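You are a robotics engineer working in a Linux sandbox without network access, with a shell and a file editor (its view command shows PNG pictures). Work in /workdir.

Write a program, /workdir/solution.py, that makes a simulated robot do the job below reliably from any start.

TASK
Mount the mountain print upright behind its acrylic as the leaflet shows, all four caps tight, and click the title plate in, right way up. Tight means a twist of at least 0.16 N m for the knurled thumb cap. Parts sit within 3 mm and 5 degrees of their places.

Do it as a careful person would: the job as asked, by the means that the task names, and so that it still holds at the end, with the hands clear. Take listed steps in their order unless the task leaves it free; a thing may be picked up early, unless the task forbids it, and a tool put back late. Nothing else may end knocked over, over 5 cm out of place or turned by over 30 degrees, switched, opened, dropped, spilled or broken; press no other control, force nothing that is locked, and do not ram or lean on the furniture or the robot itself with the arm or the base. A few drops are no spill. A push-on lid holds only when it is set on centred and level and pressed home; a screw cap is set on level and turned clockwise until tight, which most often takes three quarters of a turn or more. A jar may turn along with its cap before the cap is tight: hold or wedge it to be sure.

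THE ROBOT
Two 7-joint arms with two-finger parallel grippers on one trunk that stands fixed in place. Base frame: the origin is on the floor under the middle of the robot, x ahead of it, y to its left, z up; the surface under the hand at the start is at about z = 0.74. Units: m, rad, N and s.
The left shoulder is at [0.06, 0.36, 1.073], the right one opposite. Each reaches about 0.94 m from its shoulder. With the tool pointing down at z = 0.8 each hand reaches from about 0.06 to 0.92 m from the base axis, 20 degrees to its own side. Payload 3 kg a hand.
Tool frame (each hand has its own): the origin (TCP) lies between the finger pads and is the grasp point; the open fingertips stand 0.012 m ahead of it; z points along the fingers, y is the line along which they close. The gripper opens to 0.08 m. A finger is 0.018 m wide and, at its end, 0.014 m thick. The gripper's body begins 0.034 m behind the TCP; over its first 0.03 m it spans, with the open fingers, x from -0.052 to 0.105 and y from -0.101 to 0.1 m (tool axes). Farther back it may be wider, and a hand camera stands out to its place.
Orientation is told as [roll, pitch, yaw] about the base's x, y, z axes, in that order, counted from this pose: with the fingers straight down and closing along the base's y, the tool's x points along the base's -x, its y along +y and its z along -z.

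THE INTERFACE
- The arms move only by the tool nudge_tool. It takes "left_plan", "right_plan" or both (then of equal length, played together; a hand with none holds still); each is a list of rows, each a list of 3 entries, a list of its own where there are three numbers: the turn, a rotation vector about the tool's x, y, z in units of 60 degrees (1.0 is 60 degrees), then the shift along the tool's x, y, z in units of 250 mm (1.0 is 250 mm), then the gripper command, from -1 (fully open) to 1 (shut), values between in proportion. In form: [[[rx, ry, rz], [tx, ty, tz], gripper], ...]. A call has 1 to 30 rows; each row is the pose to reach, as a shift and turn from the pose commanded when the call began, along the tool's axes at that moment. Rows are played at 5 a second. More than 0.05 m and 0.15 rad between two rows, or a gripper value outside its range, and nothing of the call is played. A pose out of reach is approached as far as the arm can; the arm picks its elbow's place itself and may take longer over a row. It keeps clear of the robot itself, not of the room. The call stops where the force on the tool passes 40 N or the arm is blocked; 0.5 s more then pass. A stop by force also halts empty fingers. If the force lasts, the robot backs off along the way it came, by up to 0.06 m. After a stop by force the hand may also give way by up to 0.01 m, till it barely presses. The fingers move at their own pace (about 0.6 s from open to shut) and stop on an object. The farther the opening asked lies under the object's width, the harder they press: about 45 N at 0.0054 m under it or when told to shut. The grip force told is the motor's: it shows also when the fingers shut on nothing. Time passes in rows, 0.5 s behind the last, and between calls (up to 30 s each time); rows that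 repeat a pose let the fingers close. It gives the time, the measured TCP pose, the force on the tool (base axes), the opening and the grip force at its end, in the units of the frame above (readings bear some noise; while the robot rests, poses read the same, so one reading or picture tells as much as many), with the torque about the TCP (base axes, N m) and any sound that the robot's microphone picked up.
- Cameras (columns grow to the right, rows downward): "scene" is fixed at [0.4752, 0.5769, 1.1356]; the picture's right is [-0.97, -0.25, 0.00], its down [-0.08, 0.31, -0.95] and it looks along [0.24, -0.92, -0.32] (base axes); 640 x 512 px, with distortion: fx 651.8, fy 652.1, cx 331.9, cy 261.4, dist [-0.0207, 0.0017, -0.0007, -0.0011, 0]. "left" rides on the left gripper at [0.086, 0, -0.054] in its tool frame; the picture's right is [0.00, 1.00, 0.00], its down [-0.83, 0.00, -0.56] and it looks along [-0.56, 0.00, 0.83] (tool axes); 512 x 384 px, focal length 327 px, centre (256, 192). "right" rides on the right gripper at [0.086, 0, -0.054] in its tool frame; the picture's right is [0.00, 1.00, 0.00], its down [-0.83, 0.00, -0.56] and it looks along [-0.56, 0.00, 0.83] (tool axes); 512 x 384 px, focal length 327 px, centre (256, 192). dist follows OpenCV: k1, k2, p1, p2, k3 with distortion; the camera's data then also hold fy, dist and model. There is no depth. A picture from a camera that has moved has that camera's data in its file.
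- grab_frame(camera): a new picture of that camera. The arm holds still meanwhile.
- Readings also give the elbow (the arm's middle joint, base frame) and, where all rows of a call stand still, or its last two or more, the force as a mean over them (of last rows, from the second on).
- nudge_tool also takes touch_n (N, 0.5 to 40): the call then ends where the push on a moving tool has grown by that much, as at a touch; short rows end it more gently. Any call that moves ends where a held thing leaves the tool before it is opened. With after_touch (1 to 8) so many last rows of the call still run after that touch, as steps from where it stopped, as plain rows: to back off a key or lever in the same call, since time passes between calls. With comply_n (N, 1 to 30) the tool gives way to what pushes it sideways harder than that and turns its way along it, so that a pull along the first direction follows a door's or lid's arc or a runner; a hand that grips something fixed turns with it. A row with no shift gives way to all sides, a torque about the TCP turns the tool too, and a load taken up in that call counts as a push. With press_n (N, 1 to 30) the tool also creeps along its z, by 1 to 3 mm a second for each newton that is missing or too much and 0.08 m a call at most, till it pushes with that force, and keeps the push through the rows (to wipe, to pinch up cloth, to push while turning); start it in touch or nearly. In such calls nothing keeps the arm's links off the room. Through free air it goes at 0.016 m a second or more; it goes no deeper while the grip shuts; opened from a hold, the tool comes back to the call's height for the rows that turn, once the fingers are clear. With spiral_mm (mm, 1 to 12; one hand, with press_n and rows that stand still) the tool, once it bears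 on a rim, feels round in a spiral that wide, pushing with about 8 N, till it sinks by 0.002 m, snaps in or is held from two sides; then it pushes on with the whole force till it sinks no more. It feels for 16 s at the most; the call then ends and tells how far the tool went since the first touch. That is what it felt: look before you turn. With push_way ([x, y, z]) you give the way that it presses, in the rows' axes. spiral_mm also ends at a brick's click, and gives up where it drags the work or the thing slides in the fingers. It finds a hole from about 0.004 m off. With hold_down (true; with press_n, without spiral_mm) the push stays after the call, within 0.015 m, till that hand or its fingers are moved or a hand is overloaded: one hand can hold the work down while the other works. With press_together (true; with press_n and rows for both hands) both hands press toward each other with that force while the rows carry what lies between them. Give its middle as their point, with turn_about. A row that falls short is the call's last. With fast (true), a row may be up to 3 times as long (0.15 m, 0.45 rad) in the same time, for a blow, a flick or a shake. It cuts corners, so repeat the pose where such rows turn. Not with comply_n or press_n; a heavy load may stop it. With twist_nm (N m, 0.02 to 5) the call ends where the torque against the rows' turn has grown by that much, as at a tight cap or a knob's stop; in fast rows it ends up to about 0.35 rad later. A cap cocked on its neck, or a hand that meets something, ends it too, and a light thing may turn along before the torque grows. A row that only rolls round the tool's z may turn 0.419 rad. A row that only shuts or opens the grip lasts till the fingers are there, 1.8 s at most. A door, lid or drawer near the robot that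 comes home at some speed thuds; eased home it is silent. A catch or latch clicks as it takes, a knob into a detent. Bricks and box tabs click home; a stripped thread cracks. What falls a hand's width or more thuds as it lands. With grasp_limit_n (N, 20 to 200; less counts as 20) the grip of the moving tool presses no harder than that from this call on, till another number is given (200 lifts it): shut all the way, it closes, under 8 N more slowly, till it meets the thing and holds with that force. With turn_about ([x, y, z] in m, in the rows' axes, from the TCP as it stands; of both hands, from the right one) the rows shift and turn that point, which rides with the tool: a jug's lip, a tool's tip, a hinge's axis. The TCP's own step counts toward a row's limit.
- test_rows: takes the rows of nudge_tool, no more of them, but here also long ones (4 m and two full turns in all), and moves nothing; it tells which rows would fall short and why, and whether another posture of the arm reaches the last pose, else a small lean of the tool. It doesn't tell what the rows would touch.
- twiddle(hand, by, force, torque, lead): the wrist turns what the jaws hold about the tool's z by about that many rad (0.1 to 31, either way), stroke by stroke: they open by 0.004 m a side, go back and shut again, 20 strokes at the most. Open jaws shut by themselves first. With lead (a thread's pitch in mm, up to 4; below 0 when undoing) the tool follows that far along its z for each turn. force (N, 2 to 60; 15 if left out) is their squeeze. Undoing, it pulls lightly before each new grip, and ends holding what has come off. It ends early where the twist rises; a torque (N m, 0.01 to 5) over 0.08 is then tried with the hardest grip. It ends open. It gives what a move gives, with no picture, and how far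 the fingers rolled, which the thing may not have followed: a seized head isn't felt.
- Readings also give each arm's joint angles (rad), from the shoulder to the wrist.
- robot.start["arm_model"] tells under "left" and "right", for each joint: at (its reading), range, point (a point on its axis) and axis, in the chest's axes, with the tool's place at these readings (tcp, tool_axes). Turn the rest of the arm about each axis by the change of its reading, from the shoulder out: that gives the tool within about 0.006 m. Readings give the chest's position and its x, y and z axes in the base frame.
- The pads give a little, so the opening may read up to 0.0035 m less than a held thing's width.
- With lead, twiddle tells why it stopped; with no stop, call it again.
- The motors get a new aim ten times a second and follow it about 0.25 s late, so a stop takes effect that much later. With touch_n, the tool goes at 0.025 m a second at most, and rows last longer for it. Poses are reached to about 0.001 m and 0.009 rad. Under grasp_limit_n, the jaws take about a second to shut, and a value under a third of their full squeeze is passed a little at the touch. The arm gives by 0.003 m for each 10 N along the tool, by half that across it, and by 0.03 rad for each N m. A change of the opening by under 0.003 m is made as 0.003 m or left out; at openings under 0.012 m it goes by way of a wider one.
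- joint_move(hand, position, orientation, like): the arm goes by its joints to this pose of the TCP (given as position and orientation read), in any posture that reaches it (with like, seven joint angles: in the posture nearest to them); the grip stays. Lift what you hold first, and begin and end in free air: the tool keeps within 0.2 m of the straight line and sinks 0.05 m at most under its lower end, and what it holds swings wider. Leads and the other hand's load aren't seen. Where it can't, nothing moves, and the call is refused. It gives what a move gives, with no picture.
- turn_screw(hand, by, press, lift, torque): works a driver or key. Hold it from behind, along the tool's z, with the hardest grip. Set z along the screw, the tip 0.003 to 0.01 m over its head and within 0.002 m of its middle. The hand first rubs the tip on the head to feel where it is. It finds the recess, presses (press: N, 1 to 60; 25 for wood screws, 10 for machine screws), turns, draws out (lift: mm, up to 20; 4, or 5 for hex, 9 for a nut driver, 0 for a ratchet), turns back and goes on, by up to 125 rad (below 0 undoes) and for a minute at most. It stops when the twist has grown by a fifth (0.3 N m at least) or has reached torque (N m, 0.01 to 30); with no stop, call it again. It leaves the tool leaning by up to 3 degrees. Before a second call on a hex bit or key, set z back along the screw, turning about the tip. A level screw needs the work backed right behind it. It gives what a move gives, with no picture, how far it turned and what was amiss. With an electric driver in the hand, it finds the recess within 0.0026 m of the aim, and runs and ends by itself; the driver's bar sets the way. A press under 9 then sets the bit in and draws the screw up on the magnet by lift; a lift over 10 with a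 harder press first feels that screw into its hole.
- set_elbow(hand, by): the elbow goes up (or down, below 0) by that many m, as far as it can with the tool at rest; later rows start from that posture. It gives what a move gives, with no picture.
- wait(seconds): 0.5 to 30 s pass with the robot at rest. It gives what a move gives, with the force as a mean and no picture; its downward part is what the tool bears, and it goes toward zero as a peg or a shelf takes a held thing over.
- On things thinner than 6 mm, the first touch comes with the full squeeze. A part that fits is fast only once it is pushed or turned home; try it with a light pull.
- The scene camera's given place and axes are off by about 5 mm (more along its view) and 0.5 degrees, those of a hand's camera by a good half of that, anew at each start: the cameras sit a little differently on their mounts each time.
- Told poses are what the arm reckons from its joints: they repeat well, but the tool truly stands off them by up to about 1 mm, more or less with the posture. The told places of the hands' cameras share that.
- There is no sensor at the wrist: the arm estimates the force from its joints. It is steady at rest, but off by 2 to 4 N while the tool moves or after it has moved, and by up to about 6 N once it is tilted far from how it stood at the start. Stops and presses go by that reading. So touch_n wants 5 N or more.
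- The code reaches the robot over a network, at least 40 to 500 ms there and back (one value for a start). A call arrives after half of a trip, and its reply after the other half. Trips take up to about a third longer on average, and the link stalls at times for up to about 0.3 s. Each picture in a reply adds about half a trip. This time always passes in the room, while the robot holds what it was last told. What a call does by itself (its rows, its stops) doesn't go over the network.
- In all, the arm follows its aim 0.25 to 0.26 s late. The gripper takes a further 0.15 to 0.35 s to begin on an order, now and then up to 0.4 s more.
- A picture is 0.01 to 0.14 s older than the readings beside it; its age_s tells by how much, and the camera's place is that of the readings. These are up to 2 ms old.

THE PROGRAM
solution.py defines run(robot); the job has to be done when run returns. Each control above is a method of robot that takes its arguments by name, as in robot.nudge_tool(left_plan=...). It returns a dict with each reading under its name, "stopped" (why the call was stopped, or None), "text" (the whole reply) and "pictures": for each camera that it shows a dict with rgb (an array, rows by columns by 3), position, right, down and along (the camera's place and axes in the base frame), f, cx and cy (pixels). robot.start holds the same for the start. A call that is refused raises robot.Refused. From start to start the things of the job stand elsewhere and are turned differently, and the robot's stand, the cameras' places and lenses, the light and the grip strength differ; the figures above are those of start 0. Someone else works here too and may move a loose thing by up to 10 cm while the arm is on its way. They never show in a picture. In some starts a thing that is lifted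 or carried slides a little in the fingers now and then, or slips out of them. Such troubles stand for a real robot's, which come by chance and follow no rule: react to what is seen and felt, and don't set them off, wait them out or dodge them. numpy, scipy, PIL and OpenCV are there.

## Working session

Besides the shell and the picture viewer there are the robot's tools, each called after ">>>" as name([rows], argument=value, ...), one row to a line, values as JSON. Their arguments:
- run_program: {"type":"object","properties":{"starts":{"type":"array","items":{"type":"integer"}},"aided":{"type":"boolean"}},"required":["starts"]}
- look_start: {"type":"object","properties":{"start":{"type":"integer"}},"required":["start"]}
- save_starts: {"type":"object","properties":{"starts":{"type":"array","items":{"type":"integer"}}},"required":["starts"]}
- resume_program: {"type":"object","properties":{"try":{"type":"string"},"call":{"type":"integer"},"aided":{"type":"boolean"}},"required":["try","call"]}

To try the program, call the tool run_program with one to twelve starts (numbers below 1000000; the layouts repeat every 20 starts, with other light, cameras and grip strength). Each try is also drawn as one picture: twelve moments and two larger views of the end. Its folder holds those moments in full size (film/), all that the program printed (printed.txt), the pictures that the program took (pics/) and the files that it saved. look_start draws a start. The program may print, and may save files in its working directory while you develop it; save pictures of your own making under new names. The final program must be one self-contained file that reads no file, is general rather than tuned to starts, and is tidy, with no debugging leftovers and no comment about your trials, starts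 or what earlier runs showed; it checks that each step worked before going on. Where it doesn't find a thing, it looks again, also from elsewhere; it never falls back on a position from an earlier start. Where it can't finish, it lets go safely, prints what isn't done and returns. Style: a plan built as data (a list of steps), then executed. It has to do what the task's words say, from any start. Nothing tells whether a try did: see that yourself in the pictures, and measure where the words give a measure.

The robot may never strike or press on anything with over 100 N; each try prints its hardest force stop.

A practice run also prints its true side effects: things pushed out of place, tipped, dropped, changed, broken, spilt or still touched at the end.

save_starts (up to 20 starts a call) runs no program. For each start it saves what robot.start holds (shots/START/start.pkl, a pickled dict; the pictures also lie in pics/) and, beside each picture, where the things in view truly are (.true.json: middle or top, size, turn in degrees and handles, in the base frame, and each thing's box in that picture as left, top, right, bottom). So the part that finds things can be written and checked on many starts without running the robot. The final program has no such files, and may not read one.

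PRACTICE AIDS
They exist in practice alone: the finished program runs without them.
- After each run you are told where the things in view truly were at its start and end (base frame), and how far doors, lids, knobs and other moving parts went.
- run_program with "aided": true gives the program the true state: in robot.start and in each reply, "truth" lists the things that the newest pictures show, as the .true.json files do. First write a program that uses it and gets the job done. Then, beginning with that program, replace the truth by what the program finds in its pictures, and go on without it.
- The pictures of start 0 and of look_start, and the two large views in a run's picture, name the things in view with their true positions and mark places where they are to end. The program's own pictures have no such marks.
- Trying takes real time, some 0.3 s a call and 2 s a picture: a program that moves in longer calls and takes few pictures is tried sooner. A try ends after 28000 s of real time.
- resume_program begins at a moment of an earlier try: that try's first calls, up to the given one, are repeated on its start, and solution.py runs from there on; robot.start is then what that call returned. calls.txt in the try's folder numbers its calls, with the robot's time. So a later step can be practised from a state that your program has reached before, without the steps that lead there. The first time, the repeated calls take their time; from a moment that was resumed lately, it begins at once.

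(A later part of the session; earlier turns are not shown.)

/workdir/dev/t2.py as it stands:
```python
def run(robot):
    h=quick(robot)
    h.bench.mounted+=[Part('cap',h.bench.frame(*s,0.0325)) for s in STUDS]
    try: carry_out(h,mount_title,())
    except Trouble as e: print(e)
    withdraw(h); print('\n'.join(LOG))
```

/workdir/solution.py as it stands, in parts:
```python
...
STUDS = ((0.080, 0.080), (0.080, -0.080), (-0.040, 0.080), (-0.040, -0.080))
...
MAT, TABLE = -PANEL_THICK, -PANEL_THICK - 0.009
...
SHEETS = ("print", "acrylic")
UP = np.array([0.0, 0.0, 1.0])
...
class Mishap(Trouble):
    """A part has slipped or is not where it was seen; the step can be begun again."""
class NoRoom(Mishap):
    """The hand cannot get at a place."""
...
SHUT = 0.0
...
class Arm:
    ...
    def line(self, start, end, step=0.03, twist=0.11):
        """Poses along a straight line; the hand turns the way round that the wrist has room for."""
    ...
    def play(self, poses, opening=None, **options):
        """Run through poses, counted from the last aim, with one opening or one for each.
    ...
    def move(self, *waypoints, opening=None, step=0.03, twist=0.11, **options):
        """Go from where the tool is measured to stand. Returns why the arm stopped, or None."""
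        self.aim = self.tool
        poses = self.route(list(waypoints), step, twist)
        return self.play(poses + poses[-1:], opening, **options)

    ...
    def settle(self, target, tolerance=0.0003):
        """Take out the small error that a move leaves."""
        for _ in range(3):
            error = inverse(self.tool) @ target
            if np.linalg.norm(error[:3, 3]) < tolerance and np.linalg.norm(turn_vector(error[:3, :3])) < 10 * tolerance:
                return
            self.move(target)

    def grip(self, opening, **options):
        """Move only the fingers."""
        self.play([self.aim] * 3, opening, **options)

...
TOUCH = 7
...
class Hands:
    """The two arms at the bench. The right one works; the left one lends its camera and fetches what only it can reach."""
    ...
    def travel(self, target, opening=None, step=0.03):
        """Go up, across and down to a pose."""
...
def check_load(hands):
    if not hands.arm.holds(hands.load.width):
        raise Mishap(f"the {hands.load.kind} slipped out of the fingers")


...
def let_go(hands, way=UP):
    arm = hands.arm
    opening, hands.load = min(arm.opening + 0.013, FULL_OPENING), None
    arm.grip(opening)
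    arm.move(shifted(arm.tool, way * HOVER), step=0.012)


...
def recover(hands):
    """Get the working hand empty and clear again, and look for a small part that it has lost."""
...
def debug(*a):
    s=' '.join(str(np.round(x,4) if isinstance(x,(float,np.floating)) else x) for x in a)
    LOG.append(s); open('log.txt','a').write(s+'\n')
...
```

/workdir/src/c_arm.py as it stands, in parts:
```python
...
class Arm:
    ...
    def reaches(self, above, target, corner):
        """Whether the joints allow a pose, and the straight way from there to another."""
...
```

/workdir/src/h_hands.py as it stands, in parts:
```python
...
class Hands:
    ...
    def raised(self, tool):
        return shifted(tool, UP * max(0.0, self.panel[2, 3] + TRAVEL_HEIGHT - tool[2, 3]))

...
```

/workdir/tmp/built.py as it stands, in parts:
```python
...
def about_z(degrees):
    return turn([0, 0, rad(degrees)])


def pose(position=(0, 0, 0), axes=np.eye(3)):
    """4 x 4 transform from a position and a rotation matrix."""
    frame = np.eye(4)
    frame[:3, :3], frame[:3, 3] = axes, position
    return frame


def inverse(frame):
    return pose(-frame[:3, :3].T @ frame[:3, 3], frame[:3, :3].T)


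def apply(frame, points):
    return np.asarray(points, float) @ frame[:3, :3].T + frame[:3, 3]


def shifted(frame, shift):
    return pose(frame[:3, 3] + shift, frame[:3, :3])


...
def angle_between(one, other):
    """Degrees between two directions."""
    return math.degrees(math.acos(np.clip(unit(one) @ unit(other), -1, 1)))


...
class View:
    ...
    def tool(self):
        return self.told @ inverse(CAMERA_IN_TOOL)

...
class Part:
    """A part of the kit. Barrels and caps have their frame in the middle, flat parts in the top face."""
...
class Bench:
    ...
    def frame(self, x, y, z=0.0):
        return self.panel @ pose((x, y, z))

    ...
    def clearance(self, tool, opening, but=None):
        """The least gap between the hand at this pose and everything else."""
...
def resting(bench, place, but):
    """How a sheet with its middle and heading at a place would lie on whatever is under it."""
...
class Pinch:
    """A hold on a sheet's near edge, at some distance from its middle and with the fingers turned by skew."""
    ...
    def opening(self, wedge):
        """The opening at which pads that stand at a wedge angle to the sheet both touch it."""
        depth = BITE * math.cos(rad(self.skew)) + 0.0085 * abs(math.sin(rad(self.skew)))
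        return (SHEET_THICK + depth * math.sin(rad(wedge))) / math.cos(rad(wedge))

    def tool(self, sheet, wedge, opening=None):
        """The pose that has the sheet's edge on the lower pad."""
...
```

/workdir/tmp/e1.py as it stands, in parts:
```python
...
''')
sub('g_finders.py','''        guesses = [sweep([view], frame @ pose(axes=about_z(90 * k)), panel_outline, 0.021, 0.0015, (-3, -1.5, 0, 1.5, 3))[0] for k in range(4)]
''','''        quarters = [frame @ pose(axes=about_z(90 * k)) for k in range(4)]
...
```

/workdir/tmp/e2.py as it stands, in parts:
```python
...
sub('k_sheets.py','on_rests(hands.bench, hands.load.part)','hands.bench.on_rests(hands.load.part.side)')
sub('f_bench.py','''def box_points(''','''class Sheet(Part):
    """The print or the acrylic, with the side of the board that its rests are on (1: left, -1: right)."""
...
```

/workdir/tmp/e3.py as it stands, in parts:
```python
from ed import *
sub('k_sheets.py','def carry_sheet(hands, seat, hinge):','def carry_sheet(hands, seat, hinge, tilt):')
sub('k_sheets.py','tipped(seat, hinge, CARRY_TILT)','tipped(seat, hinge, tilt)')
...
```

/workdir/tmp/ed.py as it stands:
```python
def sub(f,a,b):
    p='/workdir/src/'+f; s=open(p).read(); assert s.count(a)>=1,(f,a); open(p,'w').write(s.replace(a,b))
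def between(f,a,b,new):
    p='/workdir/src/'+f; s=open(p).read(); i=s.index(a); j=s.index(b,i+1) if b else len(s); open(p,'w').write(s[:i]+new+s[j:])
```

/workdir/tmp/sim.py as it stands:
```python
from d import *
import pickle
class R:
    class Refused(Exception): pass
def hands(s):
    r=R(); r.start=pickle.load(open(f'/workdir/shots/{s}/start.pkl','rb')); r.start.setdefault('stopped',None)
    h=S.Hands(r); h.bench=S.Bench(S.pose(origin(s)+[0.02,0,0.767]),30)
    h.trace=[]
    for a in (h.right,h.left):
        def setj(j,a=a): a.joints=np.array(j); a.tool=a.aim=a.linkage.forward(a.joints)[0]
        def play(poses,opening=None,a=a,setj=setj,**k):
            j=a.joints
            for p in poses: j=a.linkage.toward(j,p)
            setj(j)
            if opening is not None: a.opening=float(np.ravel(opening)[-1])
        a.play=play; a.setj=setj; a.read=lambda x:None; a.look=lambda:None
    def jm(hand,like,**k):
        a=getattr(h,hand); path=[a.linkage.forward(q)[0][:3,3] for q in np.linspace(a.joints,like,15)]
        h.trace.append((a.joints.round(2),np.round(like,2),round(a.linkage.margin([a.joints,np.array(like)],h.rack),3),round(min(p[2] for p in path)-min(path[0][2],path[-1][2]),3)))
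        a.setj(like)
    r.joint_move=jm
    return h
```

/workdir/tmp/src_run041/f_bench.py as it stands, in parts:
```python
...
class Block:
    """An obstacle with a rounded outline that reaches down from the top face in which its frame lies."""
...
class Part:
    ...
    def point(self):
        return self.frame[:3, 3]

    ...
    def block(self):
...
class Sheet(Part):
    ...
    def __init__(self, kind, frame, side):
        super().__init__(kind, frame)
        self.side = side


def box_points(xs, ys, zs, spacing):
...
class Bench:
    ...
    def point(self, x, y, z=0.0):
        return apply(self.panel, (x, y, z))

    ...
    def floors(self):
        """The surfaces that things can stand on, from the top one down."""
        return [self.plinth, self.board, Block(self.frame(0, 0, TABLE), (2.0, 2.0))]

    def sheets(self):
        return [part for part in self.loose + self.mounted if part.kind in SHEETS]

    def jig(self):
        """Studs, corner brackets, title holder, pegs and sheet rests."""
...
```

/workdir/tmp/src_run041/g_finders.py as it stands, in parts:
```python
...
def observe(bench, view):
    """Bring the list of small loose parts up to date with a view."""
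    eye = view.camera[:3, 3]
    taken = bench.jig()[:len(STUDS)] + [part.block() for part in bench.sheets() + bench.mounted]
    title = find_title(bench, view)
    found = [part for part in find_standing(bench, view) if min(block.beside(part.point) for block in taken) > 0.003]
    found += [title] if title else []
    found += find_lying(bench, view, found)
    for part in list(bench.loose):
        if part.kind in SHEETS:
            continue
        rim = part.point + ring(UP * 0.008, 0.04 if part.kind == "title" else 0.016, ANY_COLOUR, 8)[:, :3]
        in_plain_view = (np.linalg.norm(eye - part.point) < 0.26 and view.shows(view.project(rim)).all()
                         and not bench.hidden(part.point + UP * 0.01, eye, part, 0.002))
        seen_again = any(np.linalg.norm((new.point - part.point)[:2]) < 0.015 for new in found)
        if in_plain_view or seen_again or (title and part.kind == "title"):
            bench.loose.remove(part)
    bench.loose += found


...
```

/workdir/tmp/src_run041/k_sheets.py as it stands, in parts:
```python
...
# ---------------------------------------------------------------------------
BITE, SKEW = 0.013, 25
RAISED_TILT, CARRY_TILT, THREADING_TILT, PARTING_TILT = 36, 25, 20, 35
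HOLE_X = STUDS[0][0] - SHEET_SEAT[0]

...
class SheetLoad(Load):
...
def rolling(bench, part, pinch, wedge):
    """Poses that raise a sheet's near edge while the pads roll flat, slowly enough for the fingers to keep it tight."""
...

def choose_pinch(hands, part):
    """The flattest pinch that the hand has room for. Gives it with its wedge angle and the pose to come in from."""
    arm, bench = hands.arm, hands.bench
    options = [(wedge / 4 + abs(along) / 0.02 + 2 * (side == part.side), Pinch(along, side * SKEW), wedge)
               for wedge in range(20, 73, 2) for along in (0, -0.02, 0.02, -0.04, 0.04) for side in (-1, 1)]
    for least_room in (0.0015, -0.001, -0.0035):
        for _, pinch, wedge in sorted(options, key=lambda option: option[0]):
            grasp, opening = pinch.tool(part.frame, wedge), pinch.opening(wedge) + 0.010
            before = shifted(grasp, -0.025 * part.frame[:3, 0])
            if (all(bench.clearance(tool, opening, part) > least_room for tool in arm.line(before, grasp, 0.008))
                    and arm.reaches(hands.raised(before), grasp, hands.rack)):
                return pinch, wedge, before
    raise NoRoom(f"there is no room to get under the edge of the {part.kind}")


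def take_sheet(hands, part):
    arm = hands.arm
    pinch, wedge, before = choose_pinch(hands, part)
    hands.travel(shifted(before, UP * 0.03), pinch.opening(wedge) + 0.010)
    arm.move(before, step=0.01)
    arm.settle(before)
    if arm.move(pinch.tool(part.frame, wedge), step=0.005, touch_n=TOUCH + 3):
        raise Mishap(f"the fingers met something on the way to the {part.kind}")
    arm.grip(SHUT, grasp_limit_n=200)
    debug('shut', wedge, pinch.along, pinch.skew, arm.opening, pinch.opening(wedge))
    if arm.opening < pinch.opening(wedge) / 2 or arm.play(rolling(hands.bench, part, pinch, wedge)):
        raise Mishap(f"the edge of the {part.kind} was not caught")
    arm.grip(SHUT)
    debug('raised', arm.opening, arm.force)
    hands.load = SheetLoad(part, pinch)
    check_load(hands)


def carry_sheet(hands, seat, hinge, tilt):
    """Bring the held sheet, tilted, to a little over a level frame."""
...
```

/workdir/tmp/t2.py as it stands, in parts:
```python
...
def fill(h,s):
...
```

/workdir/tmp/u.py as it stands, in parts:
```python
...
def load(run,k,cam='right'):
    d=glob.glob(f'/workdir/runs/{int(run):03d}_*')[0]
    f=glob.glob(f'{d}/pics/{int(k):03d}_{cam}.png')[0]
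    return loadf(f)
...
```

```bash
cd /workdir && export PYTHONPATH=$PYTHONPATH:tmp && cat > tmp/t7.py <<'EOF'
from t2 import *
cases=[(19,'print',0.032,0.131,18),(3,'acrylic',0.035,-0.121,-8),(6,'acrylic',0.03,-0.033,8),(9,'print',0.036,0.136,20),(13,'acrylic',0.03,-0.193,2),(13,'print',0.048,0.03,-10),(7,'print',0.044,0.144,15),(15,'acrylic',0.032,-0.127,-5)]
for s,kind,x,y,yaw in cases:
    h=hands(s); fill(h,s); b=h.bench
    b.loose=[p for p in b.loose if p.kind!='barrel']
    b.mounted=[S.Part('barrel',b.frame(*st,0.01)) for st in S.STUDS]
    if kind=='acrylic':
        b.loose=[p for p in b.loose if p.kind!='print']; b.mounted.append(S.Part('print',b.frame(0.02,0,0.023)))
    p=[q for q in b.loose if q.kind==kind][0]
    p.frame=S.resting(b,b.frame(x,y)@S.pose(axes=S.about_z(yaw)),p)
    print(s,kind,S.apply(S.inverse(b.panel),p.point).round(3),round(S.angle_between(p.frame[:3,2],S.UP)))
    res=[]
    for skew in (-40,-25,-10,10,25,40):
        for along in (-0.07,-0.055,-0.04,-0.02,0,0.02,0.04,0.055,0.07):
            for wedge in range(30,73,2):
                pinch=S.Pinch(along,skew); g=pinch.tool(p.frame,wedge); op=pinch.opening(wedge)+0.01
                before=S.shifted(g,-0.025*p.frame[:3,0])
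                room=min(b.clearance(t,op,p) for t in (g,before))
                if room>0.0015:
                    if h.arm.reaches(h.raised(before),g,h.rack): res.append((wedge,skew,along))
                    break
    print('   ',sorted(res)[:12])
EOF
python3 tmp/t7.py
```

```text
19 print [0.032 0.131 0.017] 19
    [(48, 25, -0.07), (50, 10, -0.07), (50, 25, -0.055), (52, 10, -0.055), (52, 40, -0.07), (54, 40, -0.055), (56, -10, -0.07), (56, -10, -0.055), (60, -25, -0.07), (64, -25, -0.055)]
3 acrylic [ 0.035 -0.121  0.02 ] 20
    [(66, -25, -0.04), (70, -10, -0.04)]
6 acrylic [ 0.03  -0.033  0.034] 4
    [(44, 25, -0.07), (46, 10, -0.07), (50, 40, -0.07), (52, -25, -0.07), (66, -40, -0.07)]
9 print [0.036 0.136 0.019] 16
    []
13 acrylic [ 0.03  -0.193  0.016] 6
    [(56, -10, 0.055), (56, 10, 0.07), (58, -25, 0.02), (58, -25, 0.04), (58, -10, 0.04), (58, 10, -0.02), (58, 10, 0.055), (58, 25, 0.07), (60, -40, 0.02), (60, -25, -0.04), (60, -10, 0.02), (60, -10, 0.07)]
13 print [0.048 0.03  0.027] 12
    []
7 print [0.044 0.144 0.02 ] 17
    []
15 acrylic [ 0.032 -0.127  0.021] 19
    [(54, -10, -0.02), (56, -25, -0.02), (56, -10, -0.04), (58, 10, -0.02), (60, -25, -0.04), (60, -10, 0), (62, 10, -0.04), (62, 25, -0.02), (64, -25, 0), (64, 10, 0), (66, -25, -0.055), (66, 40, 0)]
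```

```bash
cd /workdir && export PYTHONPATH=$PYTHONPATH:tmp && python3 - <<'EOF'
from ed import *
sub('f_bench.py','''        self.side = side
''','''        self.side = side
        self.failed_pinches = []
''')
sub('f_bench.py','''        return [self.plinth, self.board, Block(self.frame(0, 0, TABLE), (2.0, 2.0))]
''','''        cover = [part.block() for part in self.mounted if part.kind in SHEETS][-1:]
        return cover + [self.plinth, self.board, Block(self.frame(0, 0, TABLE), (2.0, 2.0))]
''')
sub('g_finders.py','''    taken = bench.jig()[:len(STUDS)] + [part.block() for part in bench.sheets() + bench.mounted]
''','''    taken = bench.jig()[:len(STUDS)] + [part.block() for part in bench.loose if part.kind in SHEETS]
    taken += [part.block() for part in bench.mounted if part.kind not in SHEETS]
''')
between('k_sheets.py','def choose_pinch','    arm.grip(SHUT)\n    debug(\'raised\'','''def choose_pinch(hands, part):
    """The flattest pinch that the hand has room for. Gives it with its wedge angle and the pose to come in from."""
    arm, bench = hands.arm, hands.bench
    options = [(wedge / 4 + (along / 0.02) ** 2 + 2 * (side == part.side) + 20 * part.failed_pinches.count((along, side * SKEW)),
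                Pinch(along, side * SKEW), wedge) for wedge in range(20, 73, 2) for along in PINCH_PLACES for side in (-1, 1)]
    for least_room in (0.0015, -0.001, -0.0035):
        for _, pinch, wedge in sorted(options, key=lambda option: option[0]):
            grasp, opening = pinch.tool(part.frame, wedge), pinch.opening(wedge) + 0.010
            before = shifted(grasp, -0.025 * part.frame[:3, 0])
            if (all(bench.clearance(tool, opening, part) > least_room for tool in arm.line(before, grasp, 0.008))
                    and arm.reaches(hands.raised(before), grasp, hands.rack)):
                return pinch, wedge, before
    raise NoRoom(f"there is no room to get under the edge of the {part.kind}")


def take_sheet(hands, part):
    arm = hands.arm
    pinch, wedge, before = choose_pinch(hands, part)
    hands.travel(shifted(before, UP * 0.03), pinch.opening(wedge) + 0.010)
    stopped = arm.move(before, step=0.005, touch_n=TOUCH + 3)
    if not stopped:
        arm.settle(before)
    if stopped or arm.move(pinch.tool(part.frame, wedge), step=0.005, touch_n=TOUCH + 3):
        part.failed_pinches.append((pinch.along, pinch.skew))
        raise Mishap(f"the fingers met something on the way to the {part.kind}")
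    arm.grip(SHUT, grasp_limit_n=200)
    debug('shut', wedge, pinch.along, pinch.skew, arm.opening, pinch.opening(wedge))
    if arm.opening < pinch.opening(wedge) / 2 or arm.play(rolling(hands.bench, part, pinch, wedge)):
        raise Mishap(f"the edge of the {part.kind} was not caught")
''')
sub('k_sheets.py','''    hands.load = SheetLoad(part, pinch)
    check_load(hands)
''','''    hands.load = SheetLoad(part, pinch)
    check_load(hands)
    if abs(pinch.along) > BETWEEN_STUDS:
        raise Mishap(f"the {part.kind} has to be set down anew first")
''')
sub('k_sheets.py','BITE, SKEW = 0.013, 25\n','BITE, SKEW = 0.013, 25\nPINCH_PLACES, BETWEEN_STUDS = (0, -0.02, 0.02, -0.04, 0.04, -0.055, 0.055, -0.07, 0.07), 0.045\n')
EOF
cat > tmp/t8.py <<'EOF'
from t2 import *
for s in range(20):
    h=hands(s); fill(h,s); b=h.bench; out=[]
    b.loose=[p for p in b.loose if p.kind!='barrel']
    b.mounted=[S.Part('barrel',b.frame(*st,0.01)) for st in S.STUDS]
    for p in b.sheets():
        pinch,w,before=S.choose_pinch(h,p); out.append(f"{w} {pinch.along} {pinch.skew}")
    print(s,out,end='; ')
EOF
python3 tmp/t8.py; grep -h "^shut" runs/04[01]_start*/log.txt | awk '{print $2,$3,$4}' | sort | uniq -c
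cat > dev/drop2.py <<'EOF'
_carry=Hands.carry; ARMED=[False]; RNG=[None]
def near_truth(h,kind,place):
    best=[]
    for cam in ('scene','right'):
        best+=[x for x in h.arm.robot.grab_frame(camera=cam).get('truth',[]) if kind in x['name']]
    best=[x for x in best if not any(np.linalg.norm((x['centre']-h.bench.point(*s))[:2])<0.004 for s in STUDS)]
    t=min(best,key=lambda x:np.linalg.norm((np.array(x['centre'])-place)[:2]),default=None)
    return t and (np.round(apply(inverse(h.panel),t['centre']),3).tolist(),t['yaw'],t.get('tilt'))
def carry(self,target):
    if not ARMED[0] or self.arm is not self.right: return _carry(self,target)
    ARMED[0]=False; arm=self.arm; play=arm.play; load=self.load
    def cut(poses,opening=None,**k):
        if arm.asked>0.001 or len(poses)<8: return play(poses,opening,**k)
        arm.play=play
        n=int(RNG[0].uniform(0.15,0.9)*(len(poses)-4))+1
        try: play(poses[:n+4],[0.0]*n+[min(0.08,load.width+0.005)]*len(poses[n:n+4]))
        except Mishap: pass
        arm.grip(min(0.08,load.width+0.005)); arm.grip(SHUT)
        debug('DROPPED',load.kind,n,len(poses),near_truth(self,load.kind,arm.tool[:3,3]))
        raise Mishap('dropped on purpose')
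    arm.play=cut
    try: _carry(self,target)
    finally: arm.play=play
Hands.carry=carry
_gap=cap_gap; DONE=set()
def screw_down(hands,stud,gap):
    let_go(hands); DONE.add(stud)
def cap_gap(hands,stud): return 0.0 if stud in DONE else -0.005
_out=carry_out
def carry_out(hands,action,arguments):
    ARMED[0]=action in (mount_barrel,mount_cap,mount_title)
    try: _out(hands,action,arguments)
    except Trouble as e:
        debug('FAILED',e); print('FAILED',action.__name__,e)
        try: recover(hands)
        except Trouble: pass
_run=run
def run(robot):
    RNG[0]=np.random.default_rng(int(abs(robot.start['right_position'][0])*1e4))
    _run(robot)
EOF
./mk.sh drop2; python3 -c "import runpy; runpy.run_path('solution.py')"
```

```text
0 ['62 -0.02 -25', '66 0.02 25']; 1 ['62 -0.02 -25', '66 0.02 25']; 2 ['62 -0.02 -25', '66 0.02 25']; 3 ['62 -0.02 -25', '66 0.02 25']; 4 ['62 -0.02 -25', '66 0.02 25']; 5 ['62 -0.02 -25', '62 -0.02 25']; 6 ['62 -0.02 -25', '66 0.02 25']; 7 ['62 -0.02 -25', '66 0.02 25']; 8 ['62 -0.02 -25', '66 0.02 25']; 9 ['62 -0.02 -25', '64 -0.02 25']; 10 ['62 -0.02 -25', '66 -0.02 25']; 11 ['62 -0.02 -25', '66 0.02 25']; 12 ['62 -0.02 -25', '64 -0.02 25']; 13 ['62 -0.02 -25', '62 0.02 25']; 14 ['62 -0.02 -25', '66 0.02 25']; 15 ['62 -0.02 -25', '66 0.02 25']; 16 ['62 -0.02 -25', '62 0.02 25']; 17 ['62 -0.02 -25', '66 0.02 25']; 18 ['62 -0.02 -25', '66 0.02 25']; 19 ['62 -0.02 -25', '66 0.02 25'];      21 62 -0.02 -25
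      2 62 0.02 25
      3 64 -0.02 25
      1 64 0.02 25
      1 66 -0.02 25
     13 66 0.02 25
      1 70 0 25
```

>>> run_program(starts=[1,3,5,7,10,14,17,19], aided=true)

```text
start 1: the program ran to its end; ended at 1896 s after 1186 calls; force stops 0; side effects: none; picture: runs/044_start1/film.png
truly, at the start (base frame, m): spacer barrel middle [0.66, 0.006, 0.759], turned 166.0 degrees; spacer barrel middle [0.675, -0.18, 0.759], turned 75.0 degrees; spacer barrel middle [0.654, -0.123, 0.759], turned -143.0 degrees; spacer barrel middle [0.77, -0.141, 0.759], turned -4.0 degrees; mountain print middle [0.755, -0.037, 0.775], turned -90.0 degrees; acrylic cover middle [0.755, -0.617, 0.775], turned -90.0 degrees; knurled thumb cap middle [0.595, -0.527, 0.755], turned -90.0 degrees; knurled thumb cap middle [0.614, -0.59, 0.755], turned -152.0 degrees; knurled thumb cap middle [0.595, -0.647, 0.755], turned -90.0 degrees; knurled thumb cap middle [0.595, -0.707, 0.755], turned -90.0 degrees; title plate middle [0.585, -0.426, 0.757], turned 87.0 degrees; standoff job board middle [0.705, -0.327, 0.757], turned -90.0 degrees
truly, at the end (base frame, m): spacer barrel middle [0.685, -0.246, 0.777], turned 144.0 degrees; spacer barrel middle [0.804, -0.247, 0.777], turned 71.0 degrees; spacer barrel middle [0.684, -0.407, 0.777], turned -49.0 degrees; mountain print middle [0.745, -0.326, 0.788], turned -90.0 degrees; acrylic cover middle [0.745, -0.327, 0.791], turned -90.0 degrees; knurled thumb cap middle [0.684, -0.247, 0.803], turned -66.0 degrees; knurled thumb cap middle [0.804, -0.246, 0.803], turned -122.0 degrees; knurled thumb cap middle [0.804, -0.406, 0.803], turned -77.0 degrees; knurled thumb cap middle [0.634, -0.517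, 0.755], turned 65.0 degrees; title plate middle [0.639, -0.327, 0.768], turned -90.0 degrees; standoff job board middle [0.705, -0.327, 0.757], turned -90.0 degrees; studded oak panel middle [0.724, -0.327, 0.775], turned -90.0 degrees
FAILED mount_cap the cap did not go onto its stud
The frame is assembled.
{'STOP': 3, 'DETOUR': 2, 'MISHAP': 24, 'SPIRAL': 6, 'SLID': 8, 'LEFT': 34, 'SOUND': 1}

start 3: the program ran to its end; ended at 1280 s after 874 calls; force stops 1, the hardest at 40 N; side effects: none; picture: runs/044_start3/film.png
truly, at the start (base frame, m): spacer barrel middle [0.605, -0.146, 0.759], turned -11.0 degrees; spacer barrel middle [0.799, -0.048, 0.759], turned -57.0 degrees; spacer barrel middle [0.519, -0.216, 0.759], turned 47.0 degrees; spacer barrel middle [0.714, 0.07, 0.759], turned 41.0 degrees; mountain print middle [0.705, -0.037, 0.775], turned -90.0 degrees; acrylic cover middle [0.705, -0.617, 0.775], turned -90.0 degrees; knurled thumb cap middle [0.554, -0.528, 0.755], turned 0.0 degrees; knurled thumb cap middle [0.545, -0.587, 0.755], turned -90.0 degrees; knurled thumb cap middle [0.545, -0.647, 0.755], turned -90.0 degrees; knurled thumb cap middle [0.545, -0.707, 0.755], turned -90.0 degrees; title plate middle [0.524, -0.454, 0.757], turned 66.0 degrees; standoff job board middle [0.655, -0.327, 0.757], turned -90.0 degrees; studded oak panel middle [0.675, -0.327, 0.775], turned -90.0 degrees
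truly, at the end (base frame, m): spacer barrel middle [0.635, -0.246, 0.777], turned -23.0 degrees; spacer barrel middle [0.754, -0.246, 0.777], turned -58.0 degrees; spacer barrel middle [0.635, -0.406, 0.777], turned -2.0 degrees; mountain print middle [0.695, -0.325, 0.788], turned -90.0 degrees; acrylic cover middle [0.696, -0.326, 0.791], turned -90.0 degrees; knurled thumb cap middle [0.755, -0.246, 0.803], turned 35.0 degrees; knurled thumb cap middle [0.755, -0.406, 0.803], turned -64.0 degrees; knurled thumb cap middle [0.635, -0.246, 0.803], turned -49.0 degrees; knurled thumb cap middle [0.635, -0.406, 0.803], turned -47.0 degrees; title plate middle [0.59, -0.326, 0.768], turned -90.0 degrees; studded oak panel middle [0.675, -0.326, 0.775], turned -90.0 degrees; standoff job board middle [0.655, -0.327, 0.757], turned -90.0 degrees
The frame is assembled.
{'STOP': 1, 'DETOUR': 1, 'MISHAP': 11, 'SPIRAL': 2, 'SLID': 3, 'HIGH': 1, 'SOUND': 1}

start 5: the program ran to its end; ended at 1373 s after 743 calls; force stops 0; side effects: none; picture: runs/044_start5/film.png
truly, at the start (base frame, m): spacer barrel middle [0.561, -0.217, 0.759], turned -163.0 degrees; spacer barrel middle [0.517, -0.046, 0.759], turned -180.0 degrees; spacer barrel middle [0.653, 0.067, 0.75], turned -143.0 degrees; spacer barrel middle [0.467, -0.029, 0.748], turned -97.0 degrees; mountain print middle [0.705, -0.087, 0.775], turned -90.0 degrees; acrylic cover middle [0.705, -0.667, 0.775], turned -90.0 degrees; knurled thumb cap middle [0.545, -0.577, 0.755], turned -90.0 degrees; knurled thumb cap middle [0.545, -0.637, 0.755], turned -90.0 degrees; knurled thumb cap middle [0.554, -0.683, 0.755], turned -42.0 degrees; knurled thumb cap middle [0.545, -0.757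, 0.755], turned -90.0 degrees; title plate middle [0.52, -0.377, 0.759], turned -90.0 degrees; standoff job board middle [0.655, -0.377, 0.757], turned -90.0 degrees; studded oak panel middle [0.675, -0.377, 0.775], turned -90.0 degrees
truly, at the end (base frame, m): spacer barrel middle [0.754, -0.296, 0.777], turned 151.0 degrees; spacer barrel middle [0.634, -0.456, 0.777], turned 171.0 degrees; spacer barrel middle [0.634, -0.296, 0.777], turned -53.0 degrees; mountain print middle [0.695, -0.376, 0.788], turned -90.0 degrees; acrylic cover middle [0.695, -0.376, 0.791], turned -90.0 degrees; knurled thumb cap middle [0.754, -0.296, 0.803], turned -66.0 degrees; knurled thumb cap middle [0.6, -0.519, 0.761], turned -17.0 degrees; knurled thumb cap middle [0.754, -0.456, 0.803], turned -11.0 degrees; knurled thumb cap middle [0.634, -0.296, 0.803], turned -48.0 degrees; title plate middle [0.589, -0.376, 0.768], turned -90.0 degrees; studded oak panel middle [0.674, -0.376, 0.775], turned -90.0 degrees; standoff job board middle [0.655, -0.377, 0.757], turned -90.0 degrees
FAILED mount_cap no loose cap was found
The frame is assembled.
{'DETOUR': 2, 'MISHAP': 8, 'SPIRAL': 2, 'SOUND': 1}

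start 7: the program ran to its end; ended at 1730 s after 1145 calls; force stops 3, the hardest at 45 N; side effects: none; picture: runs/044_start7/film.png
truly, at the start (base frame, m): spacer barrel middle [0.656, -0.179, 0.759], turned -76.0 degrees; spacer barrel middle [0.492, -0.099, 0.759], turned 5.0 degrees; spacer barrel middle [0.538, -0.193, 0.759], turned -39.0 degrees; spacer barrel middle [0.518, 0.084, 0.759], turned -45.0 degrees; mountain print middle [0.705, -0.037, 0.775], turned -90.0 degrees; acrylic cover middle [0.705, -0.617, 0.775], turned -90.0 degrees; knurled thumb cap middle [0.545, -0.527, 0.755], turned -90.0 degrees; knurled thumb cap middle [0.537, -0.6, 0.755], turned -179.0 degrees; knurled thumb cap middle [0.545, -0.647, 0.755], turned -90.0 degrees; knurled thumb cap middle [0.545, -0.707, 0.755], turned -90.0 degrees; title plate middle [0.52, -0.327, 0.759], turned -90.0 degrees; studded oak panel middle [0.675, -0.327, 0.775], turned -90.0 degrees; standoff job board middle [0.655, -0.327, 0.757], turned -90.0 degrees
truly, at the end (base frame, m): spacer barrel middle [0.754, -0.248, 0.777], turned 83.0 degrees; spacer barrel middle [0.634, -0.247, 0.777], turned -14.0 degrees; spacer barrel middle [0.635, -0.407, 0.777], turned -86.0 degrees; mountain print middle [0.695, -0.327, 0.788], turned -90.0 degrees; acrylic cover middle [0.695, -0.327, 0.791], turned -90.0 degrees; knurled thumb cap middle [0.604, -0.516, 0.755], turned -51.0 degrees; knurled thumb cap middle [0.755, -0.247, 0.803], turned -151.0 degrees; knurled thumb cap middle [0.755, -0.407, 0.803], turned -69.0 degrees; knurled thumb cap middle [0.605, -0.516, 0.768], turned 104.0 degrees; title plate middle [0.59, -0.328, 0.768], turned -90.0 degrees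; studded oak panel middle [0.675, -0.328, 0.775], turned -90.0 degrees; standoff job board middle [0.655, -0.327, 0.757], turned -90.0 degrees
FAILED mount_cap the cap did not go onto its stud
FAILED mount_cap no loose cap was found
The frame is assembled.
{'STOP': 7, 'DETOUR': 3, 'MISHAP': 20, 'SPIRAL': 9, 'REFUSED': 1, 'SOUND': 1}

start 10: the program ran to its end; ended at 2386 s after 1251 calls; force stops 0; side effects: none; picture: runs/044_start10/film.png
truly, at the start (base frame, m): spacer barrel middle [0.496, -0.008, 0.759], turned 82.0 degrees; spacer barrel middle [0.618, -0.239, 0.759], turned 105.0 degrees; spacer barrel middle [0.614, 0.076, 0.748], turned 8.0 degrees; spacer barrel middle [0.492, -0.471, 0.759], turned 41.0 degrees; mountain print middle [0.705, -0.087, 0.775], turned -90.0 degrees; acrylic cover middle [0.705, -0.667, 0.775], turned -90.0 degrees; knurled thumb cap middle [0.545, -0.577, 0.755], turned -90.0 degrees; knurled thumb cap middle [0.545, -0.637, 0.755], turned -90.0 degrees; knurled thumb cap middle [0.533, -0.689, 0.755], turned 0.0 degrees; knurled thumb cap middle [0.545, -0.757, 0.755], turned -90.0 degrees; title plate middle [0.543, -0.367, 0.756], turned 88.0 degrees
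truly, at the end (base frame, m): spacer barrel middle [0.634, -0.297, 0.777], turned 54.0 degrees; spacer barrel middle [0.753, -0.297, 0.777], turned 106.0 degrees; spacer barrel middle [0.634, -0.458, 0.777], turned 68.0 degrees; mountain print middle [0.695, -0.376, 0.788], turned -90.0 degrees; acrylic cover middle [0.695, -0.376, 0.791], turned -90.0 degrees; knurled thumb cap middle [0.702, -0.361, 0.799], turned -79.0 degrees; knurled thumb cap middle [0.754, -0.296, 0.803], turned -60.0 degrees; knurled thumb cap middle [0.755, -0.456, 0.803], turned 120.0 degrees; knurled thumb cap middle [0.586, -0.567, 0.755], turned -24.0 degrees; title plate middle [0.527, -0.427, 0.762], turned 42.0 degrees; studded oak panel middle [0.674, -0.377, 0.775], turned -90.0 degrees; standoff job board middle [0.654, -0.377, 0.757], turned -90.0 degrees
FAILED mount_cap the cap did not go onto its stud
FAILED mount_cap the cap did not go onto its stud
FAILED mount_title no loose title was found
The frame is assembled.
{'DETOUR': 1, 'MISHAP': 24, 'SPIRAL': 15}

start 14: the program ran to its end; ended at 1867 s after 1113 calls; force stops 0; side effects: none; picture: runs/044_start14/film.png
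truly, at the start (base frame, m): spacer barrel middle [0.491, 0.067, 0.759], turned 166.0 degrees; spacer barrel middle [0.558, -0.148, 0.759], turned 138.0 degrees; spacer barrel middle [0.802, -0.055, 0.759], turned 166.0 degrees; spacer barrel middle [0.601, -0.081, 0.759], turned 35.0 degrees; mountain print middle [0.705, -0.037, 0.775], turned -90.0 degrees; acrylic cover middle [0.705, -0.617, 0.775], turned -90.0 degrees; knurled thumb cap middle [0.527, -0.509, 0.755], turned -69.0 degrees; knurled thumb cap middle [0.545, -0.587, 0.755], turned -90.0 degrees; knurled thumb cap middle [0.545, -0.647, 0.755], turned -90.0 degrees; knurled thumb cap middle [0.545, -0.707, 0.755], turned -90.0 degrees; title plate middle [0.52, -0.327, 0.759], turned -90.0 degrees
truly, at the end (base frame, m): spacer barrel middle [0.634, -0.406, 0.777], turned 112.0 degrees; spacer barrel middle [0.754, -0.246, 0.777], turned 142.0 degrees; spacer barrel middle [0.635, -0.245, 0.777], turned 37.0 degrees; mountain print middle [0.695, -0.325, 0.788], turned -90.0 degrees; acrylic cover middle [0.696, -0.325, 0.791], turned -90.0 degrees; knurled thumb cap middle [0.638, -0.381, 0.799], turned -54.0 degrees; knurled thumb cap middle [0.755, -0.246, 0.803], turned -60.0 degrees; knurled thumb cap middle [0.755, -0.406, 0.803], turned -42.0 degrees; knurled thumb cap middle [0.611, -0.3, 0.779], turned 107.0 degrees; title plate middle [0.59, -0.326, 0.768], turned -90.0 degrees; studded oak panel middle [0.675, -0.326, 0.775], turned -90.0 degrees; standoff job board middle [0.655, -0.327, 0.757], turned -90.0 degrees
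FAILED mount_cap the cap did not go onto its stud
FAILED mount_cap no loose cap was found
The frame is assembled.
{'DETOUR': 4, 'MISHAP': 19, 'SPIRAL': 11, 'SLID': 14, 'HIGH': 1, 'REFUSED': 1, 'SOUND': 1}

start 17: the program ran to its end; ended at 1315 s after 762 calls; force stops 0; side effects: none; picture: runs/044_start17/film.png
truly, at the start (base frame, m): spacer barrel middle [0.62, 0.119, 0.748], turned -1.0 degrees; spacer barrel middle [0.648, 0.068, 0.759], turned 166.0 degrees; spacer barrel middle [0.829, -0.187, 0.759], turned -3.0 degrees; spacer barrel middle [0.566, 0.036, 0.759], turned 57.0 degrees; mountain print middle [0.755, -0.037, 0.775], turned -90.0 degrees; acrylic cover middle [0.755, -0.617, 0.775], turned -90.0 degrees; knurled thumb cap middle [0.595, -0.527, 0.755], turned -90.0 degrees; knurled thumb cap middle [0.58, -0.574, 0.755], turned -138.0 degrees; knurled thumb cap middle [0.595, -0.647, 0.755], turned -90.0 degrees; knurled thumb cap middle [0.595, -0.707, 0.755], turned -90.0 degrees; title plate middle [0.554, -0.401, 0.757], turned 89.0 degrees; standoff job board middle [0.705, -0.327, 0.757], turned -90.0 degrees
truly, at the end (base frame, m): spacer barrel middle [0.684, -0.248, 0.777], turned -156.0 degrees; spacer barrel middle [0.804, -0.247, 0.777], turned 127.0 degrees; spacer barrel middle [0.846, -0.115, 0.757], turned -18.0 degrees; mountain print middle [0.745, -0.327, 0.788], turned -89.0 degrees; acrylic cover middle [0.745, -0.328, 0.791], turned -90.0 degrees; knurled thumb cap middle [0.804, -0.247, 0.803], turned 30.0 degrees; knurled thumb cap middle [0.805, -0.407, 0.803], turned -116.0 degrees; knurled thumb cap middle [0.684, -0.248, 0.803], turned -64.0 degrees; knurled thumb cap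 middle [0.685, -0.408, 0.803], turned -59.0 degrees; title plate middle [0.64, -0.328, 0.768], turned -90.0 degrees; standoff job board middle [0.705, -0.327, 0.757], turned -90.0 degrees; studded oak panel middle [0.725, -0.328, 0.775], turned -90.0 degrees
FAILED mount_barrel no loose barrel was found
The frame is assembled.
{'DETOUR': 4, 'MISHAP': 8, 'SPIRAL': 2, 'SLID': 2, 'REFUSED': 2, 'SOUND': 1}

start 19: the program ran to its end; ended at 1843 s after 1040 calls; force stops 0; side effects: none; picture: runs/044_start19/film.png
truly, at the start (base frame, m): spacer barrel middle [0.755, 0.087, 0.759], turned -158.0 degrees; spacer barrel middle [0.624, 0.019, 0.759], turned 88.0 degrees; spacer barrel middle [0.628, 0.067, 0.759], turned -124.0 degrees; spacer barrel middle [0.758, -0.15, 0.759], turned -52.0 degrees; mountain print middle [0.805, -0.037, 0.775], turned -90.0 degrees; acrylic cover middle [0.805, -0.617, 0.775], turned -90.0 degrees; knurled thumb cap middle [0.645, -0.527, 0.755], turned -90.0 degrees; knurled thumb cap middle [0.645, -0.587, 0.755], turned -90.0 degrees; knurled thumb cap middle [0.645, -0.647, 0.755], turned -90.0 degrees; knurled thumb cap middle [0.645, -0.707, 0.755], turned -90.0 degrees; title plate middle [0.62, -0.327, 0.759], turned -90.0 degrees; standoff job board middle [0.755, -0.327, 0.757], turned -90.0 degrees; studded oak panel middle [0.775, -0.327, 0.775], turned -90.0 degrees
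truly, at the end (base frame, m): spacer barrel middle [0.735, -0.406, 0.777], turned 58.0 degrees; spacer barrel middle [0.736, -0.246, 0.777], turned -158.0 degrees; spacer barrel middle [0.855, -0.246, 0.777], turned -22.0 degrees; mountain print middle [0.795, -0.325, 0.788], turned -90.0 degrees; acrylic cover middle [0.796, -0.325, 0.791], turned -90.0 degrees; knurled thumb cap middle [0.732, -0.194, 0.755], turned -104.0 degrees; knurled thumb cap middle [0.856, -0.406, 0.803], turned -69.0 degrees; knurled thumb cap middle [0.736, -0.246, 0.803], turned -59.0 degrees; knurled thumb cap middle [0.736, -0.406, 0.803], turned -80.0 degrees; title plate middle [0.691, -0.326, 0.768], turned -90.0 degrees; standoff job board middle [0.755, -0.327, 0.757], turned -90.0 degrees; studded oak panel middle [0.776, -0.326, 0.775], turned -90.0 degrees
FAILED mount_cap the cap did not go onto its stud
The frame is assembled.
{'DETOUR': 3, 'MISHAP': 17, 'SPIRAL': 8, 'SLID': 1, 'SOUND': 1}
```

```bash
cd /workdir
for s in 1 3 5 7 10 14 17 19; do echo "== $s: $(grep DROPPED runs/044_start$s/log.txt | sed -e 's/DROPPED //' -e 's/[][(),]//g' | awk '{printf "%s %d%% (%s,%s) t%s | ", $1, 100*$2/($3-3), $4,$5,$8}')"; grep -E "MISHAP|FAILED" runs/044_start$s/log.txt | grep -v purpose | uniq -c | cut -c1-80 | tr -s ' ' | tr '\n' ';'; echo; done; grep -h "STOP" runs/044_start{1,3,7}/log.txt | sed -e 's/stopped in row//' -e 's/the commanded pose is now the measured one//' -e 's/(the readings are from after the stop)//' | cut -c1-220
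```

```text
== 1: barrel 28% (0.038,0.17) t90 | barrel 50% (-0.0,0.073) t0 | barrel 53% (-0.061,0.202) t0 | barrel 40% (0.001,0.152) t0 | cap 52% (-0.025,-0.065) t0 | cap 35% (-0.054,-0.269) t0 | cap 44% (-0.085,-0.186) t0 | cap 71% (-0.054,-0.141) t180 | title 75% (-0.115,-0.077) t26 | 
 2 MISHAP no barrel could be taken upright; 1 MISHAP a part slipped out of the fingers; 4 MISHAP the cap is not where it was seen; 5 MISHAP the cap did not go onto its stud; 1 MISHAP a part slipped out of the fingers; 1 MISHAP the cap did not go onto its stud; 1 FAILED the cap did not go onto its stud; 1 MISHAP a part slipped out of the fingers;
== 3: barrel 58% (0.121,0.162) t0 | barrel 76% (0.028,-0.036) t0 | barrel 70% (-0.061,0.143) t90 | barrel 85% (-0.067,0.01) t0 | cap 42% (-0.049,-0.174) t0 | cap 46% (-0.029,-0.169) t0 | cap 31% (-0.101,-0.195) t0 | cap 35% (-0.102,-0.277) t0 | title 82% (-0.089,-0.018) t35 | 
 1 MISHAP the barrel is not where it was seen; 1 MISHAP the title plate is not home;
== 5: barrel 50% (-0.016,0.153) t180 | barrel 20% (-0.114,0.261) t0 | barrel 40% (-0.26,0.34) t90 | barrel 29% (-0.111,0.381) t0 | cap 52% (-0.021,-0.054) t0 | cap 53% (-0.076,-0.143) t90 | cap 40% (-0.075,-0.143) t90 | title 16% (-0.155,-0.001) t0 | 
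 1 FAILED no loose cap was found;
== 7: barrel 42% (0.021,0.154) t180 | barrel 47% (-0.031,0.035) t0 | barrel 41% (-0.133,0.174) t0 | barrel 55% (-0.09,0.136) t0 | cap 47% (-0.138,-0.274) t0 | cap 70% (0.017,-0.148) t0 | cap 80% (-0.087,-0.026) t180 | cap 53% (-0.06,0.142) t0 | title 50% (-0.105,0.0) t35 | 
 1 MISHAP a part slipped out of the fingers; 4 MISHAP the cap did not go onto its stud; 1 MISHAP a part slipped out of the fingers; 2 MISHAP the cap did not go onto its stud; 1 FAILED the cap did not go onto its stud; 3 MISHAP the cap did not go onto its stud; 1 FAILED no loose cap was found;
== 10: barrel 66% (0.027,0.103) t0 | barrel 40% (-0.076,-0.089) t0 | barrel 44% (-0.123,0.251) t0 | barrel 75% (-0.066,0.336) t90 | cap 78% (0.028,0.016) t0 | cap 50% (-0.055,-0.19) t0 | cap 60% (-0.079,-0.138) t180 | cap 28% (-0.062,0.11) t180 | title 70% (-0.148,-0.049) t130 | 
 1 MISHAP the barrel is not where it was seen; 7 MISHAP the cap did not go onto its stud; 1 FAILED the cap did not go onto its stud; 7 MISHAP the cap did not go onto its stud; 1 FAILED the cap did not go onto its stud; 1 FAILED no loose title was found;
== 14: barrel 46% (0.135,0.183) t0 | barrel 77% (0.03,-0.014) t0 | barrel 80% (-0.044,0.109) t0 | barrel 34% (-0.137,0.246) t0 | cap 52% (-0.035,-0.056) t0 | cap 58% (-0.014,-0.186) t0 | cap 80% (-0.083,-0.009) t180 | cap 50% (-0.066,0.024) t84 | title 66% (-0.105,-0.002) t0 | 
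 7 MISHAP the cap did not go onto its stud; 1 FAILED the cap did not go onto its stud; 1 FAILED no loose cap was found; 3 MISHAP the title plate's pins did not find their holes;
== 17: barrel 80% (0.121,0.214) t90 | barrel 25% (-0.096,0.245) t0 | barrel 56% (-0.059,0.383) t90 | cap 26% (-0.055,-0.19) t0 | cap 50% (-0.039,-0.168) t0 | cap 59% (-0.079,-0.091) t0 | cap 52% (-0.084,-0.227) t0 | title 35% (-0.138,-0.069) t12 | 
 1 FAILED no loose barrel was found;
== 19: barrel 50% (0.045,0.141) t90 | barrel 76% (0.023,0.022) t0 | barrel 77% (-0.065,0.153) t0 | barrel 66% (-0.017,-0.044) t0 | cap 42% (-0.07,-0.068) t180 | cap 46% (-0.04,-0.183) t0 | cap 83% (-0.046,0.095) t180 | cap 76% (-0.062,-0.152) t0 | title 16% (-0.156,-0.001) t0 | 
 7 MISHAP the cap did not go onto its stud; 1 FAILED the cap did not go onto its stud; 1 MISHAP the cap is not where it was seen;
STOP 577.8 right  6 (right hand): the held thing left the tool;  [ 0.722 -0.175  0.8  ] ['fetch_barrel', 'take_barrel', 'take', 'move', 'play']
STOP 1609.6 right  4 (right hand): the held thing left the tool;  [ 0.652 -0.516  0.79 ] ['carry_out', 'mount_cap', 'take', 'move', 'play']
STOP 1730.2 right  6 (right hand): the held thing left the tool;  [ 0.584 -0.425  0.806] ['mount_title', 'fetch_title', 'take', 'move', 'play']
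STOP 1170.1 right  4 (right hand): the force on the tool passed its limit at 40 N ; the commande [ 0.594 -0.327  0.795] ['carry_out', 'carry_out', 'mount_title', 'press_title', 'play']
STOP 136.7 right  5 (right hand): the held thing left the tool;  [ 0.696 -0.172  0.797] ['fetch_barrel', 'take_barrel', 'take', 'move', 'play']
STOP 1107.6 right  5 (right hand): the held thing left the tool;  [ 0.617 -0.192  0.838] ['carry', 'carry', 'go', 'move', 'play']
STOP 1243.2 right  7 (right hand): the held thing left the tool;  [ 0.605 -0.156  0.823] ['carry', 'carry', 'go', 'move', 'play']
STOP 1288.4 right  6 (right hand): the held thing left the tool;  [ 0.616 -0.239  0.837] ['carry', 'go', 'move', 'cut', 'play']
STOP 1338.5 right  2 (right hand): the force on the tool passed its limit at 40 N ; the commande [ 0.637 -0.406  0.822] ['mount_cap', 'onto_stud', 'settle', 'move', 'play']
STOP 1406.2 right  2 (right hand): the force on the tool passed its limit at 40 N ; the commande [ 0.636 -0.406  0.825] ['mount_cap', 'onto_stud', 'settle', 'move', 'play']
STOP 1476.4 right  4 (right hand): the force on the tool passed its limit at 45 N ; the commande [ 0.636 -0.406  0.819] ['carry_out', 'mount_cap', 'onto_stud', 'move', 'play']
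```

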